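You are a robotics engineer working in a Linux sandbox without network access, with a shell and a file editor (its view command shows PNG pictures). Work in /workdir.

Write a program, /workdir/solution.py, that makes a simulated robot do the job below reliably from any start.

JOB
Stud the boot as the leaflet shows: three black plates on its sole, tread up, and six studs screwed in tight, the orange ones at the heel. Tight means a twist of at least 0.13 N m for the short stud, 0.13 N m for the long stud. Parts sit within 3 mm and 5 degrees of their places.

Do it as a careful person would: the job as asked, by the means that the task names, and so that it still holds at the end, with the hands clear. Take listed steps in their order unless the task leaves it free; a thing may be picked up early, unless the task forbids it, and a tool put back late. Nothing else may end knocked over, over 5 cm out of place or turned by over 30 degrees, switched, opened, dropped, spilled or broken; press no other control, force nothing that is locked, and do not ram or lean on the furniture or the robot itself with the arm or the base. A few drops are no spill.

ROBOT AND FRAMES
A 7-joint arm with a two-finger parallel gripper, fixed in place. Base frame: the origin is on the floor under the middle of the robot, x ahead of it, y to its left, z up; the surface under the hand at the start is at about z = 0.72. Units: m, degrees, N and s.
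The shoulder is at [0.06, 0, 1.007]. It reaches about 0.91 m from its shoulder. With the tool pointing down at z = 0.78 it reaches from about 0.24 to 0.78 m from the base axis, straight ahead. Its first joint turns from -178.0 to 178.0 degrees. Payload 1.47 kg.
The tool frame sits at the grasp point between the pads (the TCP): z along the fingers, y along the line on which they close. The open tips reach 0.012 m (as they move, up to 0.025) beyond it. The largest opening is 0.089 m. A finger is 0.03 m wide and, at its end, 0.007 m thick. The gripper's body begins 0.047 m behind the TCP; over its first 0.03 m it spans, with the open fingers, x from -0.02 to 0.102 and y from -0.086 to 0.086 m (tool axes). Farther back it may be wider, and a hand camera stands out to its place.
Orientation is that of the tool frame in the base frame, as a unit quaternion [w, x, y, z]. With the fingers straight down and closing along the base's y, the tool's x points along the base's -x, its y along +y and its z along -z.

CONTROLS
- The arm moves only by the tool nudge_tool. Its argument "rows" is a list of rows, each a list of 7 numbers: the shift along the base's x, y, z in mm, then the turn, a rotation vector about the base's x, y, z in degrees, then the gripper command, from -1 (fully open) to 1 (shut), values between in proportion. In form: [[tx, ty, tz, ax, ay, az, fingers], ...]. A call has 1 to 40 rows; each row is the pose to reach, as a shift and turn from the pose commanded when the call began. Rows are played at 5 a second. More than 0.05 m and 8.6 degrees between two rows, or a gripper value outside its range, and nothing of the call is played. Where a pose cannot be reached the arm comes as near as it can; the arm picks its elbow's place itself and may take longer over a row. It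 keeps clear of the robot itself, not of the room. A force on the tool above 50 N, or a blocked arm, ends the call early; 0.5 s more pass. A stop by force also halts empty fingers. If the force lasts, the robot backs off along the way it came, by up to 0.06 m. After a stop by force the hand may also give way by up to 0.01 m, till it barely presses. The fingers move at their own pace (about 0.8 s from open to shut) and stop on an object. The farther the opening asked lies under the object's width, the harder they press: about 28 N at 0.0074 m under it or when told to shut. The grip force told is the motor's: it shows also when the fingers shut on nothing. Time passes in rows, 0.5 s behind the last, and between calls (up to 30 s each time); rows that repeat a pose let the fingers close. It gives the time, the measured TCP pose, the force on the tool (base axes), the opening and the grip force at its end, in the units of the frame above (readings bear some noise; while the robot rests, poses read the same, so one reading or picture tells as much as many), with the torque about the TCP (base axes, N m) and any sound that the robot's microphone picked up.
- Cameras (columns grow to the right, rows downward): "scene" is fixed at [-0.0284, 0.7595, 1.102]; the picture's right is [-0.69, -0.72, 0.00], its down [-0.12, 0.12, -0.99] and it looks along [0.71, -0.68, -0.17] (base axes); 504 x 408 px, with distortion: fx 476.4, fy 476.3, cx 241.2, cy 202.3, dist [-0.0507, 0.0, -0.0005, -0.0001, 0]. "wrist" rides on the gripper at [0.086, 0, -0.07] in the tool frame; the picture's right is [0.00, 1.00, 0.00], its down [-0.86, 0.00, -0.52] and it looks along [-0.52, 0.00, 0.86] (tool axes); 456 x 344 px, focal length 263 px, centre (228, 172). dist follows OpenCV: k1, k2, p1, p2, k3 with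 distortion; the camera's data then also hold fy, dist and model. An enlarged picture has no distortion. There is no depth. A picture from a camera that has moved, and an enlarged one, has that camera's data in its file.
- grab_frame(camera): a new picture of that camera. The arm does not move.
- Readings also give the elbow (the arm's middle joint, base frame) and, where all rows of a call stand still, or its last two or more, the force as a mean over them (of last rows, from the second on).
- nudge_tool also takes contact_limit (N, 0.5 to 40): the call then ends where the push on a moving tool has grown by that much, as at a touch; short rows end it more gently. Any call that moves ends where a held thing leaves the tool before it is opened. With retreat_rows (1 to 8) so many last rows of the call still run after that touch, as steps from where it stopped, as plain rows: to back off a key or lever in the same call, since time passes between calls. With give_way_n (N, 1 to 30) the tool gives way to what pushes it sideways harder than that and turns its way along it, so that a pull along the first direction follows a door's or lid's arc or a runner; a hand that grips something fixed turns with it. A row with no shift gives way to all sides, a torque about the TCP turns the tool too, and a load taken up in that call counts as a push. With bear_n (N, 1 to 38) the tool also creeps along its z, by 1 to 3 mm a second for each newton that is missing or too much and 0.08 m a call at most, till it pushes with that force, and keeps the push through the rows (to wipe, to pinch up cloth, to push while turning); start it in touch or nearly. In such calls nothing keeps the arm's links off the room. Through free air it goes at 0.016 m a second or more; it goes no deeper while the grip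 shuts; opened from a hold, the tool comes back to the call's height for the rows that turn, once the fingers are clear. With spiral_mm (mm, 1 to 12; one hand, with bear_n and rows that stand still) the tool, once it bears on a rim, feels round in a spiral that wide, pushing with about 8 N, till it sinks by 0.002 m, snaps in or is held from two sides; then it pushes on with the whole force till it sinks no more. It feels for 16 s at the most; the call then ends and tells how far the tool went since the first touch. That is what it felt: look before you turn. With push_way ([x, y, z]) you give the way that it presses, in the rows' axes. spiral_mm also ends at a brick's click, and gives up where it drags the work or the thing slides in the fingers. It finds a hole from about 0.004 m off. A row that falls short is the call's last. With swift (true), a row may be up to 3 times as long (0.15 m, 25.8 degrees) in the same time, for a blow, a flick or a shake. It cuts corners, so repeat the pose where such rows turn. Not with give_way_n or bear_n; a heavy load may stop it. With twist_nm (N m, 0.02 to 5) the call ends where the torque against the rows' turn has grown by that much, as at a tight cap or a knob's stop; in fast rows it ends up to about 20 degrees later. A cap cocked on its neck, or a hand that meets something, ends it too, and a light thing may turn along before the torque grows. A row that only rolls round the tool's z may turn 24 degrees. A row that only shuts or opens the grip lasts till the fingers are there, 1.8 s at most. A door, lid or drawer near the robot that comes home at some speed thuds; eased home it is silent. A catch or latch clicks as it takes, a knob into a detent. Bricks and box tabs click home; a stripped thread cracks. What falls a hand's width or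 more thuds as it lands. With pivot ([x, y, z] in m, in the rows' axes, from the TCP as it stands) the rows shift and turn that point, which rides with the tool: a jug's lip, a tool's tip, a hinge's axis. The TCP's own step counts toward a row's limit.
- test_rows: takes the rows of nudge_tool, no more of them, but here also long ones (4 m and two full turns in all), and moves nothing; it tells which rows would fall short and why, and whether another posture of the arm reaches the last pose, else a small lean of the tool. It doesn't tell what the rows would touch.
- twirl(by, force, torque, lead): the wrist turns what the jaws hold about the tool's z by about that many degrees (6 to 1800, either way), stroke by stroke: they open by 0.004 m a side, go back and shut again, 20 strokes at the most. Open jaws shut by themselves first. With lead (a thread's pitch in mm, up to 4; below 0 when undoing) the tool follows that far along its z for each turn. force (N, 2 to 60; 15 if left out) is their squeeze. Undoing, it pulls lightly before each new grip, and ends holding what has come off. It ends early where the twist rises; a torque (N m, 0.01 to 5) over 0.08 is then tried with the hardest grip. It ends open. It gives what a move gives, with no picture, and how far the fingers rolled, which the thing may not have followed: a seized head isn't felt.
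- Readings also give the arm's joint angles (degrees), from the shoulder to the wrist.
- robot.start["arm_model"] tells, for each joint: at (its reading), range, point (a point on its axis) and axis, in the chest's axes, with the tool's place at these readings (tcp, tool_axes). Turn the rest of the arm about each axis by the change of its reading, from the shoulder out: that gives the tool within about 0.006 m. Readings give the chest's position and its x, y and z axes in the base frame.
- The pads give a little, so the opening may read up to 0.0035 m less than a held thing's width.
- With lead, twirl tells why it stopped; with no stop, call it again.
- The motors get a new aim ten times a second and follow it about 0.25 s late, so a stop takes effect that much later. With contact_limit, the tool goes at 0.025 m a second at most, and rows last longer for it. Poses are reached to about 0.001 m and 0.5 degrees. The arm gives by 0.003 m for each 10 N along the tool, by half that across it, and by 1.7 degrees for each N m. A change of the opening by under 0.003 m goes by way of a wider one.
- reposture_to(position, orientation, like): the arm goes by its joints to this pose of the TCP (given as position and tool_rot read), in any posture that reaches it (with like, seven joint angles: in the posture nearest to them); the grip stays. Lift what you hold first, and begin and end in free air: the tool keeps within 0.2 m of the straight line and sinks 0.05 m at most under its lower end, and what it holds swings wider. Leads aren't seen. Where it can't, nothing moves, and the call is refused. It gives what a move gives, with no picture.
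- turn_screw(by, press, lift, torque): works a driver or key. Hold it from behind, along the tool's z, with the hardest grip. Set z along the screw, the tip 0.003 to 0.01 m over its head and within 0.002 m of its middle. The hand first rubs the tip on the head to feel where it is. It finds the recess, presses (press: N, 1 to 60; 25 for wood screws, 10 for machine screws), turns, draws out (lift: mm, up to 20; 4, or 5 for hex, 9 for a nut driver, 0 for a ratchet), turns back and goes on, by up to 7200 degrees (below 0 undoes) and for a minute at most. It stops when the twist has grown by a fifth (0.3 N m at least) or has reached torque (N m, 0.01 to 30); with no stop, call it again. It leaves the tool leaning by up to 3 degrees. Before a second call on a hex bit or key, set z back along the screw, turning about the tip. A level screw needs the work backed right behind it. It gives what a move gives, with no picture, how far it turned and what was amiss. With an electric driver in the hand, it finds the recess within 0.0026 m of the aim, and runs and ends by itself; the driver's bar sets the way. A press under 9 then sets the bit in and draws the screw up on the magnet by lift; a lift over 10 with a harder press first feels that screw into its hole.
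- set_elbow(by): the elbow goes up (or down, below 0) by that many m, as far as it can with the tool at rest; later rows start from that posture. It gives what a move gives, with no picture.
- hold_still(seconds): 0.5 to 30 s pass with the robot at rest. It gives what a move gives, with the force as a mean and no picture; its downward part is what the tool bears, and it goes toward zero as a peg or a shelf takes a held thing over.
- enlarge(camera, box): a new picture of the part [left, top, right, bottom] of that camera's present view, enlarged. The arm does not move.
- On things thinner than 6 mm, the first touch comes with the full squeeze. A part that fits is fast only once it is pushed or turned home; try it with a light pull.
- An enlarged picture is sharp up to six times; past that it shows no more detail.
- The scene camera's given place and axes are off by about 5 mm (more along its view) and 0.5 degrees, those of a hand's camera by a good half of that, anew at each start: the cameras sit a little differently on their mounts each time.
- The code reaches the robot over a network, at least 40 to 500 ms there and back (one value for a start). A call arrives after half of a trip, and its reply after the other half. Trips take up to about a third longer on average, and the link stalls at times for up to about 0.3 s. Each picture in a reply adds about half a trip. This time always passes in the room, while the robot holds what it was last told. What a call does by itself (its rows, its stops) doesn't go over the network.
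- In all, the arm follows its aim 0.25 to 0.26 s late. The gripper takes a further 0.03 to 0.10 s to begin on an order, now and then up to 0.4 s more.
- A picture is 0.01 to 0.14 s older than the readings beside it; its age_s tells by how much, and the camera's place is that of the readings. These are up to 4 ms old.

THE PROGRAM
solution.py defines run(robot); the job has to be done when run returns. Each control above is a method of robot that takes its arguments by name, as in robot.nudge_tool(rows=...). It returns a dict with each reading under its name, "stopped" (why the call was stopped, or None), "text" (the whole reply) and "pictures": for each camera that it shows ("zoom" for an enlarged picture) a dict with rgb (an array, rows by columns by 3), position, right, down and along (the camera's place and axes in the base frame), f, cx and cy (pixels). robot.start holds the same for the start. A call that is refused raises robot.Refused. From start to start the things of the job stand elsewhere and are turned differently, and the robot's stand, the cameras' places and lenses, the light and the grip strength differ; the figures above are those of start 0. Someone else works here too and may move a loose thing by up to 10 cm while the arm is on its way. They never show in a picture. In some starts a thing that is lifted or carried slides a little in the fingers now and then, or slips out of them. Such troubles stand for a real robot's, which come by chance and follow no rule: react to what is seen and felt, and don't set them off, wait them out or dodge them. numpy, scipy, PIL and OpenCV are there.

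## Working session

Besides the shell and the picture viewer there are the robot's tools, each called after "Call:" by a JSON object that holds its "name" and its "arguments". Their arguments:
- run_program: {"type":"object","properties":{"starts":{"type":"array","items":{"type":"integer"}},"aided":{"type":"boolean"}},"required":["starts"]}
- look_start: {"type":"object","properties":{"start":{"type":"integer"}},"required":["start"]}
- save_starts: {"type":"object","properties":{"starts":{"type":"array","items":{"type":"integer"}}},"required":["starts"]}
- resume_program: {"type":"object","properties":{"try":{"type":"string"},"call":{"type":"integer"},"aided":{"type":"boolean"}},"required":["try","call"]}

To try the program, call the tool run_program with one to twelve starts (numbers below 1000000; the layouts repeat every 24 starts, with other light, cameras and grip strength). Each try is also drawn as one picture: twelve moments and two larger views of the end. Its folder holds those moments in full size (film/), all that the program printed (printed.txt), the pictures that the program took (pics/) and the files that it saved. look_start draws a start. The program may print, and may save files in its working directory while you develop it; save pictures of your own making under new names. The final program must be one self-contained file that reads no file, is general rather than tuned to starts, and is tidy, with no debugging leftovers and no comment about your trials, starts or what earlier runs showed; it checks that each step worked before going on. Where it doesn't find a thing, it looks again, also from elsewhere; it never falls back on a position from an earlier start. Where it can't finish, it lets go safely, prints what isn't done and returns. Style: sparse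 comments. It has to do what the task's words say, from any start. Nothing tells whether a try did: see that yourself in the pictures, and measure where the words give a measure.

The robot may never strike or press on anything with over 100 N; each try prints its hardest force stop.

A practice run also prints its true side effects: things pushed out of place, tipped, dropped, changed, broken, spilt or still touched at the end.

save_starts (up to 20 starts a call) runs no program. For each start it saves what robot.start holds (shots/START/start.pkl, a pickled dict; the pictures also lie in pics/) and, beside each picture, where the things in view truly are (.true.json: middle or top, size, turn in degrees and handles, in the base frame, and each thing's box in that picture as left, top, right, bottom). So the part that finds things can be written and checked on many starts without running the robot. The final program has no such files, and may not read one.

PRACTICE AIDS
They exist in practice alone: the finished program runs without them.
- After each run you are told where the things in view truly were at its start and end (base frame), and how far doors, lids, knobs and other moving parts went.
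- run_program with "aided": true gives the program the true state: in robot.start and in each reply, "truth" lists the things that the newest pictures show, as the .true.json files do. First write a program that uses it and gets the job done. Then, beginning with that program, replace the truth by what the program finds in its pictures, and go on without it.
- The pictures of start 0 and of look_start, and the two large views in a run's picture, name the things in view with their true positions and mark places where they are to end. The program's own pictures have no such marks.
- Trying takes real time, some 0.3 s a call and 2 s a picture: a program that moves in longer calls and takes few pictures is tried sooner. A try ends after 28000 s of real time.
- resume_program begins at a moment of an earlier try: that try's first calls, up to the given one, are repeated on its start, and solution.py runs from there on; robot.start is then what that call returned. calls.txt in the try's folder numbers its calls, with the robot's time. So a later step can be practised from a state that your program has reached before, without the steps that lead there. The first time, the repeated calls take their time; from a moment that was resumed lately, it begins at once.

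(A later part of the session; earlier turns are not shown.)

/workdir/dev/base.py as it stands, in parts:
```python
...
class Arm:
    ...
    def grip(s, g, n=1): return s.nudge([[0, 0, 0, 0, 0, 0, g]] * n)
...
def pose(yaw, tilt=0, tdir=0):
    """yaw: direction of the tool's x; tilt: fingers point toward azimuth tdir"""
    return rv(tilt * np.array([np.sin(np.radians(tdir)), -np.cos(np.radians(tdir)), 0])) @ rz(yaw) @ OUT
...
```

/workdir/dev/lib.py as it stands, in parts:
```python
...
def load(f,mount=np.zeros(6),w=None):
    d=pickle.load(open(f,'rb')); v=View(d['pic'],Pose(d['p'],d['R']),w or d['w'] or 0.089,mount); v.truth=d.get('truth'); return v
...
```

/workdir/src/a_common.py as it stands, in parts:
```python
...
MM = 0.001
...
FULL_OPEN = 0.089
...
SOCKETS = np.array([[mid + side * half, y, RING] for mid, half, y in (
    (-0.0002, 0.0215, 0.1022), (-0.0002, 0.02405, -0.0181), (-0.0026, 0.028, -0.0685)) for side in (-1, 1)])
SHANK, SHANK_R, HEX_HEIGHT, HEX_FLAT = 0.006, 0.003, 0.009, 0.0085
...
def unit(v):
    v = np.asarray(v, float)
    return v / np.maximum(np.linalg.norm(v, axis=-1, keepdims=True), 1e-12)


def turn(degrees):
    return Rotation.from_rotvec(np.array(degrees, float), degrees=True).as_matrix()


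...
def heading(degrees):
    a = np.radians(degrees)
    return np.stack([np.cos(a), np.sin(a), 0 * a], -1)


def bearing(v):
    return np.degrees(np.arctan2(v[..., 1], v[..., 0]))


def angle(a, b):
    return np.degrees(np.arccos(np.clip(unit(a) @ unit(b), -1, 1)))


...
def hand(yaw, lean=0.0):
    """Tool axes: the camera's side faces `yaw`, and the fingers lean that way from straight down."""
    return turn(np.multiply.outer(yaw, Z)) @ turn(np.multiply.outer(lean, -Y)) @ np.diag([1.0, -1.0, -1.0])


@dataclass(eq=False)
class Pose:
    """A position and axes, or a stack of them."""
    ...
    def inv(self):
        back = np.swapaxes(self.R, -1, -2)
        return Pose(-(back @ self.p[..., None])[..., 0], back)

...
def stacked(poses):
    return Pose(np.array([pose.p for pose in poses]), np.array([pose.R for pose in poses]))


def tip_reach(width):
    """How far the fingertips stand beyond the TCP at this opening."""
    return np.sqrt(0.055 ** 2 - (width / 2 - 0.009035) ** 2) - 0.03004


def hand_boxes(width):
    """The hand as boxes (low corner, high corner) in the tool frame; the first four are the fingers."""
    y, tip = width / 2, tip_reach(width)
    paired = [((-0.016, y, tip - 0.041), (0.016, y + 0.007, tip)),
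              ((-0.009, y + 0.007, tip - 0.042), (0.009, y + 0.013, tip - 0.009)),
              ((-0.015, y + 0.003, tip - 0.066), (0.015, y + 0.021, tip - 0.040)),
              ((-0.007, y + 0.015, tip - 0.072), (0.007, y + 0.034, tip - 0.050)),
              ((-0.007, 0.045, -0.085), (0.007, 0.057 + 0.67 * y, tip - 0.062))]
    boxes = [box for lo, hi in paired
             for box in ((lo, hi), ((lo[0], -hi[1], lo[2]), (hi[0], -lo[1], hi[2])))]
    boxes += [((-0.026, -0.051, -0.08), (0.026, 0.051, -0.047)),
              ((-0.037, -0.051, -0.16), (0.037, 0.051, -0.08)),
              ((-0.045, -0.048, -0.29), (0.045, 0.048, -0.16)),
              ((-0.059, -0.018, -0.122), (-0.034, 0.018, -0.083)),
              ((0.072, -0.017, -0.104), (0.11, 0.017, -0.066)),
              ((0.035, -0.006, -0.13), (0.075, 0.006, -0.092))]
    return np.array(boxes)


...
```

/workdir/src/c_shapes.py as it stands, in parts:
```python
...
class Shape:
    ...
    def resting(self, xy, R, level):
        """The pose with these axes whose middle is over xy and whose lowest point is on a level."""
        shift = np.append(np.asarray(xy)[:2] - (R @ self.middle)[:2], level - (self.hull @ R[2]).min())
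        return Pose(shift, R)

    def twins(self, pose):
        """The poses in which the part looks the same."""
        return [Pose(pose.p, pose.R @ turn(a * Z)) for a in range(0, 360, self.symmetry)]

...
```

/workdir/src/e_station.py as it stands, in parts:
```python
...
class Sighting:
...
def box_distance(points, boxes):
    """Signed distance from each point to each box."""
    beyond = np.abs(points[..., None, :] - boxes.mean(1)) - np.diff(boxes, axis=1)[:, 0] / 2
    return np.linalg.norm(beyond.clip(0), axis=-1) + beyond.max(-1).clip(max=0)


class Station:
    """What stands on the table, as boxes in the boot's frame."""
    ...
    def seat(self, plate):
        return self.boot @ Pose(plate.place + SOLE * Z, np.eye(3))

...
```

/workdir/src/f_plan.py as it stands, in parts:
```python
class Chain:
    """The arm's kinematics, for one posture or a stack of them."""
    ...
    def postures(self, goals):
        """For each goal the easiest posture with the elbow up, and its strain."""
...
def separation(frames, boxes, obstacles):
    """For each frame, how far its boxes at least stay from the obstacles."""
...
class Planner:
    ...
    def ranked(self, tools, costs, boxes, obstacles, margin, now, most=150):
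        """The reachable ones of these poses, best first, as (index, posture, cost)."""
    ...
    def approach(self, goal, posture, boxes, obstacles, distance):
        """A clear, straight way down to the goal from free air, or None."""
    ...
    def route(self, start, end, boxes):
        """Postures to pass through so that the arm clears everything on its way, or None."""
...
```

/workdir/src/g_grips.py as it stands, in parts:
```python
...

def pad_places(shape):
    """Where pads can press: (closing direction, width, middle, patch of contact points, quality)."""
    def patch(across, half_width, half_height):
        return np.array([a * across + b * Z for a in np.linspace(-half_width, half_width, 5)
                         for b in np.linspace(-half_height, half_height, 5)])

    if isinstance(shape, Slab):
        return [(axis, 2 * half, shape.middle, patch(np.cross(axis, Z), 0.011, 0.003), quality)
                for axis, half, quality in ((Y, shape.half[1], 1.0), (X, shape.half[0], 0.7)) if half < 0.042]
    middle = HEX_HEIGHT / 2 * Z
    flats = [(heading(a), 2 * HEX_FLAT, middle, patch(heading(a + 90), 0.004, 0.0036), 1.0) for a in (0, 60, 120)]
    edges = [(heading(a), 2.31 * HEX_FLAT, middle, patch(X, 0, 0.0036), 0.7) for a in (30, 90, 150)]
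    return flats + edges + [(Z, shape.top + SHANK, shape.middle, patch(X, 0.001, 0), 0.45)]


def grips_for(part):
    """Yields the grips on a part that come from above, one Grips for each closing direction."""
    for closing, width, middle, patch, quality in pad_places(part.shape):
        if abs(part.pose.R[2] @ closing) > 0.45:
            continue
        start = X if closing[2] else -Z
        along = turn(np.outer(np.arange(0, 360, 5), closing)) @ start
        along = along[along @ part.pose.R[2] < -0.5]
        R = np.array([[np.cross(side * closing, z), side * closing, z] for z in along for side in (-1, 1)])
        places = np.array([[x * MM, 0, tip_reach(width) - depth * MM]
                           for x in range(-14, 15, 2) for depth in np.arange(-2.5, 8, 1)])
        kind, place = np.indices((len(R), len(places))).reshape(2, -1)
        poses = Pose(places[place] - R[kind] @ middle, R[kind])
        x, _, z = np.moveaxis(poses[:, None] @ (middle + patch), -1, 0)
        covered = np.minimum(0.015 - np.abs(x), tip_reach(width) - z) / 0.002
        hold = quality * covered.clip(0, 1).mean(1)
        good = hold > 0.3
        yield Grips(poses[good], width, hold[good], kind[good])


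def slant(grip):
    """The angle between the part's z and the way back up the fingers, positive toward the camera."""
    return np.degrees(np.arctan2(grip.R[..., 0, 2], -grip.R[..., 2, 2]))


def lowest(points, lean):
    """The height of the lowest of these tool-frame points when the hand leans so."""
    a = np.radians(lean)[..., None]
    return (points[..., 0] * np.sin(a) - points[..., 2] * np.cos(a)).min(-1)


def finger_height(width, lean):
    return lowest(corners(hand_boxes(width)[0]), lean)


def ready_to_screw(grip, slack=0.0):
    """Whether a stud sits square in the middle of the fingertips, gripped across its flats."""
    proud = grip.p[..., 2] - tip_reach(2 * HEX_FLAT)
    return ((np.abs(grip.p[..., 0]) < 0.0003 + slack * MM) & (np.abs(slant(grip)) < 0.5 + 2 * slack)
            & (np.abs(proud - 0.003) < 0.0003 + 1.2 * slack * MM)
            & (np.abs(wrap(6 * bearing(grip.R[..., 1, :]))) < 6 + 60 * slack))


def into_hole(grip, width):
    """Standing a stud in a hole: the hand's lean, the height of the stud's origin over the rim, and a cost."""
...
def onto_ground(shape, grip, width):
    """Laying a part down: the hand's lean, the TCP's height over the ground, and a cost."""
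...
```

```bash
cd /workdir && python3 - <<'E'
s=open('/workdir/src/a_common.py').read()
a=s.index("def hand_boxes"); b=s.index("    boxes = [box for")
s=s[:a]+'''def hand_boxes(width, play=0.0):
    """The hand as boxes (low, high corner) in the tool frame, fingertips first. Fingers sweep `play` outward."""
    y, tip = width / 2 + play, tip_reach(width)
    paired = [((-0.016, width / 2, tip - 0.041), (0.016, y + 0.007, tip)),
              ((-0.009, y + 0.007, tip - 0.042), (0.009, y + 0.013, tip - 0.009)),
              ((-0.015, y + 0.003, tip - 0.066), (0.015, y + 0.021, tip - 0.040)),
              ((-0.007, y + 0.015, tip - 0.072), (0.007, y + 0.034, tip - 0.050)),
              ((-0.007, 0.045, -0.085), (0.007, 0.057 + 0.67 * y, tip - 0.062))]
'''+s[b:]
open('/workdir/src/a_common.py','w').write(s)
s=open('/workdir/src/g_grips.py').read()
a=s.index("@dataclass"); b=s.index("def slant")
s='''def pad_places(shape):
    """Where pads can press: closing directions, width, middle, half size of the contact patch, and a rating."""
    if isinstance(shape, Slab):
        return [([axis], 2 * half, shape.middle, (0.011, 0.003), rating)
                for axis, half, rating in ((Y, shape.half[1], 1.0), (X, shape.half[0], 0.7)) if half < 0.042]
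    return [(heading([0, 60, 120]), 2 * HEX_FLAT, HEX_HEIGHT / 2 * Z, (0.004, 0.0036), 1.0),
            (heading([30, 90, 150]), 2.31 * HEX_FLAT, HEX_HEIGHT / 2 * Z, (0, 0.0036), 0.7),
            ([Z], shape.top + SHANK, shape.middle, (0, 0.001), 0.45)]


def grips_for(part):
    """Yields sets of grips from above: width, the part's poses in the tool frame, their hold, their direction."""
    up = part.pose.R[2]
    for closings, width, middle, patch, rating in pad_places(part.shape):
        axes, patches = [], []
        for closing in closings:
            upright = X if closing[2] else Z
            spread = np.array([a * patch[0] * np.cross(closing, upright) + b * patch[1] * upright
                               for a, b in itertools.product(np.linspace(-1, 1, 5), repeat=2)])
            for z in turn(np.outer(np.arange(0, 360, 5), closing)) @ -upright:
                if z @ up < -0.55 and abs(closing @ up) < 0.45:
                    axes += [[np.cross(y, z), y, z] for y in (closing, -closing)]
                    patches += [spread, spread]
        if not axes:
            continue
        places = np.array([[x * MM, 0, tip_reach(width) - depth * MM]
                           for x in range(-14, 15, 2) for depth in np.arange(-3.5, 8)])
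        direction, place = np.indices((len(axes), len(places))).reshape(2, -1)
        x, _, z = np.moveaxis(places[place, None] + (patches @ np.swapaxes(axes, 1, 2))[direction], -1, 0)
        hold = (np.minimum(0.015 - np.abs(x), tip_reach(width) - z) / 0.002).clip(0, 1).mean(1)
        direction, place, hold = (v[hold > 0.35] for v in (direction, place, hold))
        R = np.array(axes)[direction]
        yield width, Pose(places[place] - R @ middle, R), rating * hold.clip(max=0.8), direction


'''+s[b:]
s+='''

def outlook(shape, grips, width):
    """The cost of what has to follow each grip."""
    if isinstance(shape, Slab):
        over_sole = finger_height(width, slant(grips)) - lowest(grips.p[:, None], slant(grips))
        return np.where(over_sole > 0.0009, np.abs(grips.p[:, 0]) / 0.03, np.inf)
    return np.min([np.where(ready_to_screw(grips), 0, np.inf), 5 + into_hole(grips, width)[2],
                   10 + onto_ground(shape, grips, width)[2]], 0)


@dataclass(eq=False)
class Grasp:
    """How to take a part: its pose in the tool frame, its width, the fingers' play and the way in."""

    shape: Shape
    grip: Pose
    width: float
    play: float = 0.0
    way: Approach = None
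    cost: float = 0.0

    def boxes(self):
        """The hand with the part in it."""
        points = self.grip @ self.shape.hull
        return np.concatenate([hand_boxes(self.width), [[points.min(0), points.max(0)]]])


def plan_grasp(planner, part, now):
    """The best way to take a part, or None."""
    options, sets = [], list(grips_for(part))
    for play, doubt, penalty in ((0.0045, 0.0015, 0), (0.002, 0, 2.5)):
        obstacles = planner.station.obstacles(but=part) + doubt * np.array([[-1, -1, 0], [1, 1, 0]])
        close = obstacles[box_distance(planner.station.boot.inv() @ part.middle, obstacles) < 0.07]
        for width, grips, hold, direction in sets:
            tools, boxes = part.pose @ grips.inv(), hand_boxes(width, min(play, (FULL_OPEN - width) / 2))
            costs = outlook(part.shape, grips, width) + penalty + 5 * (0.8 - hold) + 4 * (1 + tools.R[:, 2, 2])
            costs[separation(planner.station.boot.inv() @ tools, boxes[:2], close) < 0.0009] = np.inf
            order = np.argsort(costs)
            best = order[np.unique(direction[order], return_index=True)[1]]
            options += [(cost, Grasp(part.shape, grips[best[k]], width, play, None, cost), q, boxes, obstacles)
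                        for k, q, cost in planner.ranked(tools[best], costs[best], boxes, obstacles, 0.0008, now)]
    for _, grasp, q, boxes, obstacles in sorted(options, key=lambda option: option[0])[:40]:
        grasp.way = planner.approach(part.pose @ grasp.grip.inv(), q, boxes, obstacles, 0.05)
        if grasp.way and (isinstance(part.shape, Stud) or plan_seat(planner, grasp, q, part)):
            return grasp
    return None


def plan_release(planner, grasp, tools, costs, now, but=None, distance=0.04):
    """The best way in to one of these poses, with room to open the fingers there."""
    boxes, obstacles = hand_boxes(grasp.width, min(0.003, (FULL_OPEN - grasp.width) / 2)), planner.station.obstacles(but)
    for k, q, _ in planner.ranked(tools, costs, boxes, obstacles, 0.0002, now)[:12]:
        way = planner.approach(tools[k], q, boxes, obstacles, distance)
        if way:
            return way
    return None


def plan_seat(planner, grasp, now, but=None):
    tools = stacked([seat @ grasp.grip.inv() for seat in grasp.shape.twins(planner.station.seat(grasp.shape))])
    return plan_release(planner, grasp, tools, np.zeros(len(tools.p)), now, but)


def plan_socket(planner, grasp, socket, now):
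    R = hand(bearing(socket) + np.array([0, -30, 30, -60, 60]))
    tools = Pose(socket + SHANK * Z - R @ grasp.grip.p, R)
    return plan_release(planner, grasp, tools, np.arange(5.0), now, distance=0.03)


def free_room(station, spots):
    """How far each spot lies from the nearest loose part."""
    return np.min([np.linalg.norm(spots - part.middle, axis=-1) for part in station.parts] + [1 + 0 * spots[..., 0]], 0)


def plan_hole(planner, grasp, now):
    lean, height, cost = into_hole(grasp.grip, grasp.width)
    holes = planner.station.holes()
    hole, yaw = np.indices((len(holes), 24)).reshape(2, -1)
    R, holes = hand(15.0 * yaw, lean), holes[hole]
    axis = R @ grasp.grip.R[:, 2]
    origins = holes + axis * ((height / axis[:, 2] + SHANK) / 2)[:, None] * [1, 1, 0] + height * Z
    costs = cost + 10 * np.hypot(*holes.T[:2]) + np.where(free_room(planner.station, holes) > 0.027, 0, np.inf)
    return plan_release(planner, grasp, Pose(origins - R @ grasp.grip.p, R), costs, now)


def plan_ground(planner, grasp, here, now):
    """A way to lay a part down in the open, on the robot's side of the boot."""
    station = planner.station
    lean, height, _ = onto_ground(grasp.shape, grasp.grip, grasp.width)
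    spots = station.boot @ np.array([[-0.21, y, 0] for y in np.arange(-0.32, 0.33, 0.08)])
    spot, yaw = np.indices((len(spots), 24)).reshape(2, -1)
    R, spots = hand(15.0 * yaw, lean), spots[spot]
    tools = Pose(spots - (R @ (grasp.grip @ grasp.shape.middle)) * [1, 1, 0] + height * Z, R)
    inward = -(R @ grasp.grip.R[:, 2] * unit(spots * [1, 1, 0])).sum(1)
    costs = 5 * np.linalg.norm(spots - here, axis=1) + inward + np.where(free_room(station, spots) > 0.075, 0, np.inf)
    return plan_release(planner, grasp, tools, costs, now)
'''
open('/workdir/src/g_grips.py','w').write(s)
E
cat > dev/t6.py <<'E'
exec(open('/workdir/dev/lib.py').read())
import json
def layout(s):
    T={}
    for f in glob.glob(f'/workdir/shots/{s}/pics/*.true.json'):
        d=json.load(open(f)); d=d if isinstance(d,list) else d.get('things',d)
        for t in d: T[(t['name'],tuple(np.round(t['centre'],3)))]=t
    T=list(T.values()); B=np.round((np.array([t for t in T if t['name']=='heel plate'][0]['centre'])-[0.005,0.245,0])/0.005)*0.005; B[2]=0.72
    st=Station(Pose(B,np.eye(3)))
    for t in T:
        c=np.array(t['centre'])
        if t['name'].endswith('plate'):
            sh=[p for p in PLATES if p.name==t['name']][0]; st.parts.append(Sighting(sh,sh.resting(c,turn((t['yaw']+90)*Z),0.741)))
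        elif t['name'].endswith('stud'):
            sh=LONG if t['name'][0]=='l' else SHORT; tilt=min(sh.tilts,key=lambda a:abs(a-t['tilt']))
            R=turn((t['yaw']+90*(0<tilt<180))*Z)@turn(tilt*Y)
            lv=min((0.72,0.731,0.737),key=lambda l:abs((sh.resting(c,R,l)@sh.middle)[2]-c[2]))
            st.parts.append(Sighting(sh,sh.resting(c,R,lv)))
    return st,Chain(pickle.load(open(f'/workdir/shots/{s}/start.pkl','rb')))
if __name__=='__main__':
  for s in map(int,sys.argv[1:]):
    st,ch=layout(s); pl=Planner(ch,st); now=np.array([0,-10,0,100,0,80,0.]); print('start',s,st.boot.p)
    for part in list(st.parts):
        t0=time.time(); g=plan_grasp(pl,part,now); t1=time.time()
        head=f'  {part.shape.name:10s} t{part.tilt:3.0f} {((part.middle-st.boot.p)*1000).round().astype(int)}'
        if g is None: print(head,'NO PLAN'); continue
        lean=angle(g.way.goal.R[:,2],-Z); keep=st.parts; st.parts=[p for p in keep if p is not part]
        r0=None
        if isinstance(part.shape,Slab): kind='seat'; w=plan_seat(pl,g,g.way.posture)
        elif ready_to_screw(g.grip): kind='socket'; w=plan_socket(pl,g,st.boot@SOCKETS[5]+0.001*Z,g.way.posture)
        else:
            kind='hole'; w=plan_hole(pl,g,g.way.posture)
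            if w is None: kind='ground' if np.isinf(into_hole(g.grip,g.width)[2]) else 'GROUND!'; w=plan_ground(pl,g,part.middle,g.way.posture)
        r=w and pl.route(g.way.posture,w.posture,g.boxes()); st.parts=keep
        r0=pl.route(now,g.way.posture,hand_boxes(g.width,g.play))
        print(head,f'c{g.cost:4.1f} w{g.width*1000:.0f} play{g.play*1000:.0f} lean{lean:3.0f} slant{slant(g.grip):4.0f}',g.way.posture.round().astype(int),r0 and len(r0),kind,w and (round(angle(w.goal.R[:,2],-Z)),w.posture.round().astype(int)),r and len(r),f'{t1-t0:.1f}s {time.time()-t1:.1f}s')
E
python3 dev/t6.py 0 8 18
```

```text
start 0 [ 0.655 -0.03   0.72 ]
  toe plate  t  0 [-75 240  25] c 0.7 w38 play4 lean  0 slant   0 [ 22  28   0 106   0  47 -66] 2 seat (0, array([-9, 26,  0, 83,  0, 71, -9])) 2 0.5s 0.3s
  heel plate t  0 [  5 246  25] c 0.7 w46 play4 lean  0 slant   0 [ 20  42   0  82   0  56 -73] 2 seat (0, array([ 7, 26,  0, 84,  0, 71,  7])) 2 0.9s 0.2s
  ball plate t  0 [ 85 238  25] c 0.9 w38 play4 lean  0 slant   0 [ 17  63   0  44   0  73 -73] 1 seat (0, array([-5, 25,  0, 84,  0, 71, -5])) 2 0.9s 0.2s
  short stud t  0 [-143 -184   22] c 1.4 w17 play4 lean  0 slant   0 [-25  18   0 121   0  41  -2] 1 socket (0, array([-9, 32,  0, 72,  0, 75, -1])) 2 2.6s 0.2s
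  short stud t  0 [  12 -210   28] c 1.4 w17 play4 lean  0 slant   0 [-23  47   0  74   0  60  20] 2 socket (0, array([-9, 32,  0, 72,  0, 75, -1])) 2 2.3s 0.3s
  short stud t 90 [  17 -309   19] c 7.9 w20 play4 lean  0 slant  90 [-30  60   0  51   0  69  70] 1 hole (74, array([ -45,   51,    0,   91,   92,   68, -140])) 2 0.7s 0.4s
  short stud t 90 [  63 -308   19] c12.0 w20 play4 lean 15 slant -75 [-24  62   0  50 -15  61  62] 1 ground (15, array([-39,  30,   0, 104, -11,  58, 148])) 2 0.8s 0.5s
  long stud  t  0 [-133 -312   25] c 1.4 w17 play4 lean  0 slant   0 [-37  30   0 102   0  48  20] 1 socket (0, array([-9, 32,  0, 72,  0, 75, -1])) 2 3.1s 0.2s
  long stud  t103 [  62 -165   20] c12.1 w20 play4 lean 18 slant  85 [-23  69   0  36  17  82  66] 2 ground (18, array([-35,  27,   0, 110,  -2,  61,  -3])) 2 0.7s 0.7s
start 8 [0.605 0.12  0.72 ]
  toe plate  t  0 [-75 240  25] c 0.6 w38 play4 lean  0 slant   0 [ 37  33   0  97   0  50 -51] 2 seat (0, array([ 5, 15,  0, 99,  0, 66,  5])) 2 0.5s 0.3s
  heel plate t  0 [  5 245  25] c 0.7 w46 play4 lean  0 slant   0 [ 34  47   0  74   0  60 -59] 2 seat (0, array([22, 23,  0, 87,  0, 70, 22])) 2 0.8s 0.2s
  ball plate t  0 [ 85 238  25] c 1.8 w38 play4 lean  5 slant   5 [ 28  65   0  42   5  71 -63] 2 seat (5, array([ 11,  12,   0, 104,  -1,  59,  12])) 2 0.8s 0.1s
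  short stud t  0 [ -93 -191   22] c 1.4 w17 play4 lean  0 slant   0 [-10  11  -1 132   0  37   4] 2 socket (0, array([ 5, 20,  0, 91,  0, 69,  0])) 2 1.8s 0.2s
  short stud t  0 [   3 -169   22] c 6.8 w17 play4 lean 25 slant -25 [-14  39  -1  88  21  70  42] None hole (25, array([-12,  37,   0,  89,   1,  78,   2])) 2 1.5s 1.1s
  short stud t 45 [  -3 -349   10] c14.2 w17 play4 lean 21 slant -40 [-24  28  -3 112  34  29  13] 1 ground (50, array([-12,  31,   0, 112, -31,  81, 156])) 2 0.7s 0.6s
  short stud t111 [  50 -373    9] c11.7 w20 play4 lean  6 slant-105 [-23  40   0  89   0  45   2] 1 ground (15, array([-35,   6,  -2, 143,  27,  36,  61])) 2 0.7s 0.5s
  long stud  t  0 [ -87 -326   25] c 1.4 w17 play4 lean  0 slant   0 [-24  18   0 120   0  41   7] 1 socket (0, array([ 5, 20,  0, 91,  0, 69,  0])) 2 2.2s 0.2s
  long stud  t  0 [ 130 -235   25] c 1.4 w17 play4 lean  0 slant   0 [-10  53   0  62   0  64 -18] 1 socket (0, array([ 5, 20,  0, 91,  0, 69,  0])) 2 2.5s 0.2s
start 18 [0.605 0.22  0.72 ]
  toe plate  t  0 [-75 240  25] c 0.7 w38 play4 lean  0 slant   0 [ 44  46   0  75   0  59 -44] 2 seat (0, array([16, 18,  0, 94,  0, 67, 16])) 2 0.5s 0.3s
  heel plate t  0 [  5 245  25] c 1.4 w46 play4 lean  5 slant   5 [ 39  61   0  49   4  67 -56] 2 seat (5, array([32, 29,  0, 80, -3, 67, 33])) 2 0.8s 0.2s
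  ball plate t  0 [ 85 238  25] NO PLAN
  short stud t  0 [ -99 -218   22] c 1.4 w17 play4 lean  0 slant   0 [  0  10   0 133   0  37  18] 1 socket (0, array([15, 24,  0, 86,  0, 71,  1])) 2 2.3s 0.3s
  short stud t 90 [  11 -173   19] c13.0 w22 play4 lean 25 slant-180 [ -3  32  -1 101  30  57  59] None ground (0, array([ 40,  13,   0, 133,   0,  33, -80])) None 0.6s 1.3s
  short stud t  0 [  -1 -366   11] c 1.4 w17 play4 lean  0 slant   0 [-15  29   0 105   0  45 -27] 1 socket (0, array([15, 24,  0, 86,  0, 71,  1])) 2 1.8s 0.1s
  short stud t  0 [ 126 -324   22] c 1.4 w17 play4 lean  0 slant   0 [ -9  52   0  65   0  63 -25] 1 socket (0, array([15, 24,  0, 86,  0, 71,  1])) 2 2.1s 0.2s
  long stud  t180 [ -54 -381   14] c11.6 w17 play4 lean 25 slant 155 [-12  40   0  87 -13  75 -24] 1 ground (52, array([-58,  30,  -1, 167, -63, -59, -19])) 3 2.1s 1.0s
  long stud  t  0 [  77 -181   25] c 6.7 w20 play4 lean  5 slant  -5 [ 2 41  0 85  6 55 82] 2 hole (5, array([  0,  18,  -1, 122,   7,  43,  54])) 2 1.4s 0.7s/workdir/src/g_grips.py:159: RuntimeWarning: divide by zero encountered in divide
  origins = holes + axis * ((height / axis[:, 2] + SHANK) / 2)[:, None] * [1, 1, 0] + height * Z
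/workdir/src/g_grips.py:159: RuntimeWarning: invalid value encountered in multiply
  origins = holes + axis * ((height / axis[:, 2] + SHANK) / 2)[:, None] * [1, 1, 0] + height * Z
```

```bash
cd /workdir && cat > dev/t7.py <<'E'
__name__='x'
exec(open('/workdir/dev/t6.py').read())
st,ch=layout(18); pl=Planner(ch,st); now=np.array([0,-10,0,100,0,80,0.]); part=st.parts[2]
ob=st.obstacles(but=part)
for width,grips,hold,direction in grips_for(part):
    tools=part.pose@grips.inv(); c=outlook(part.shape,grips,width)+5*(0.8-hold)
    o=np.argsort(c); b=o[np.unique(direction[o],return_index=True)[1]]
    q,s=ch.postures(tools[b]); sep=separation(st.boot.inv()@tools[b],hand_boxes(width,0.003),ob)
    for k in range(len(b)):
        t=tools[b[k]]
        if t.R[:2,2]@t.p[:2]>0: print(width,t.R[:,2].round(2),round(slant(grips[b[k]])),round(c[b[k]],2),round(hold[b[k]],2),q[k].round(),round(s[k],2),round(sep[k]*1000,1))
E
python3 dev/t7.py
```

```text
0.038 [ 0.    0.82 -0.57] -55 inf 0.52 [24. 69.  0. 58. 71. 52. 67.] 0.24 -0.0
0.038 [ 0.    0.82 -0.57] 55 inf 0.38 [  25.   69.    0.   56.   70.   52. -110.] 0.23 -0.0
0.038 [ 0.    0.77 -0.64] -50 inf 0.37 [25. 68.  0. 58. 65. 50. 72.] 0.22 -0.0
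0.038 [ 0.    0.77 -0.64] 50 inf 0.53 [  26.   69.    0.   55.   63.   50. -104.] 0.21 -0.0
0.038 [ 0.    0.71 -0.71] -45 inf 0.41 [26. 68.  0. 57. 57. 49. 79.] 0.19 -0.0
0.038 [ 0.    0.71 -0.71] 45 inf 0.41 [ 27.  68.   0.  55.  56.  49. -99.] 0.19 -0.0
0.038 [ 0.    0.64 -0.77] -40 inf 0.37 [27. 68.  0. 56. 50. 49. 85.] 0.17 -0.0
0.038 [ 0.    0.64 -0.77] 40 inf 0.56 [ 28.  70.   0.  50.  48.  50. -91.] 0.17 -0.0
0.038 [ 0.    0.57 -0.82] -35 inf 0.59 [28. 69.  0. 51. 42. 50. 93.] 0.14 -0.0
0.038 [ 0.    0.57 -0.82] 35 inf 0.4 [ 29.  72.   0.  45.  40.  52. -83.] 0.29 -0.0
0.038 [ 0.    0.5  -0.87] -30 inf 0.4 [ 29.  70.   0.  48.  34.  52. 100.] 0.16 -0.0
0.038 [ 0.    0.5  -0.87] 30 inf 0.35 [ 30.  74.   0.  39.  32.  55. -76.] 0.61 -0.0
0.038 [ 0.    0.42 -0.91] -25 inf 0.49 [ 29.  73.   0.  41.  26.  56. 107.] 0.48 -0.0
0.038 [ 0.    0.42 -0.91] 25 inf 0.4 [0. 0. 0. 0. 0. 0. 0.] inf -0.0
0.038 [ 0.    0.34 -0.94] -20 inf 0.6 [0. 0. 0. 0. 0. 0. 0.] inf -0.0
0.038 [ 0.    0.34 -0.94] 20 inf 0.57 [0. 0. 0. 0. 0. 0. 0.] inf 3.2
0.038 [ 0.    0.26 -0.97] -15 inf 0.5 [0. 0. 0. 0. 0. 0. 0.] inf 1.9
0.038 [ 0.    0.26 -0.97] 15 inf 0.37 [0. 0. 0. 0. 0. 0. 0.] inf 9.1
0.038 [ 0.    0.17 -0.98] -10 1.94 0.43 [0. 0. 0. 0. 0. 0. 0.] inf 9.3
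0.038 [ 0.    0.17 -0.98] 10 1.94 0.43 [0. 0. 0. 0. 0. 0. 0.] inf 9.3
0.038 [ 0.    0.09 -1.  ] -5 1.16 0.57 [0. 0. 0. 0. 0. 0. 0.] inf 9.3
0.038 [ 0.    0.09 -1.  ] 5 1.16 0.57 [0. 0. 0. 0. 0. 0. 0.] inf 9.3
0.082 [ 0.82 -0.   -0.57] -55 inf 0.37 [ 42.  62.   0.  72. -91.  33. -61.] 0.3 -0.0
0.082 [ 0.82 -0.   -0.57] 55 inf 0.26 [ 41.  62.   0.  69. -88.  33. 114.] 0.29 7.0
0.082 [ 0.77 -0.   -0.64] -50 inf 0.26 [ 42.  61.   0.  73. -82.  31. -70.] 0.28 -0.0
0.082 [ 0.77 -0.   -0.64] 50 inf 0.37 [ 40.  63.   0.  68. -78.  30. 104.] 0.27 4.6
0.082 [ 0.71 -0.   -0.71] -45 inf 0.29 [ 41.  61.   0.  71. -71.  29. -81.] 0.26 -0.0
0.082 [ 0.71 -0.   -0.71] 45 inf 0.29 [ 40.  61.   0.  69. -68.  30.  96.] 0.24 5.9
0.082 [ 0.64 -0.   -0.77] -40 inf 0.26 [ 40.  61.   0.  70. -59.  29. -92.] 0.22 -0.0
0.082 [ 0.64 -0.   -0.77] 40 inf 0.39 [ 39.  64.   0.  64. -54.  30.  82.] 0.19 4.4
0.082 [ 0.57 -0.   -0.82] -35 inf 0.41 [  40.   63.    0.   67.  -46.   31. -104.] 0.16 -0.0
0.082 [ 0.57 -0.   -0.82] 35 inf 0.28 [ 39.  65.   0.  60. -41.  33.  70.] 0.14 6.7
0.082 [ 0.5  -0.   -0.87] -30 inf 0.28 [  40.   63.    0.   64.  -35.   34. -114.] 0.12 1.4
0.082 [ 0.5  -0.   -0.87] 30 inf 0.25 [ 39.  66.   0.  56. -31.  37.  61.] 0.1 8.1
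0.082 [ 0.42 -0.   -0.91] -25 inf 0.35 [  40.   65.    0.   58.  -25.   40. -123.] 0.08 1.7
0.082 [ 0.42 -0.   -0.91] 25 inf 0.28 [ 39.  70.   0.  48. -23.  44.  53.] 0.11 8.2
0.082 [ 0.34 -0.   -0.94] -20 inf 0.42 [  39.   69.    0.   50.  -17.   47. -130.] 0.07 0.9
0.082 [ 0.34 -0.   -0.94] 20 inf 0.4 [ 39.  77.   0.  35. -15.  54.  46.] 0.98 5.8
0.082 [ 0.26 -0.   -0.97] -15 inf 0.35 [  39.   74.    0.   39.  -11.   56. -135.] 0.53 1.9
0.082 [ 0.26 -0.   -0.97] 15 inf 0.26 [0. 0. 0. 0. 0. 0. 0.] inf 9.1
0.082 [ 0.17 -0.   -0.98] -10 2.58 0.3 [0. 0. 0. 0. 0. 0. 0.] inf 10.8
0.082 [ 0.17 -0.   -0.98] 10 2.58 0.3 [0. 0. 0. 0. 0. 0. 0.] inf 3.5
0.082 [ 0.09 -0.   -1.  ] -5 2.02 0.4 [0. 0. 0. 0. 0. 0. 0.] inf 11.1
0.082 [ 0.09 -0.   -1.  ] 5 2.02 0.4 [0. 0. 0. 0. 0. 0. 0.] inf -0.0
```

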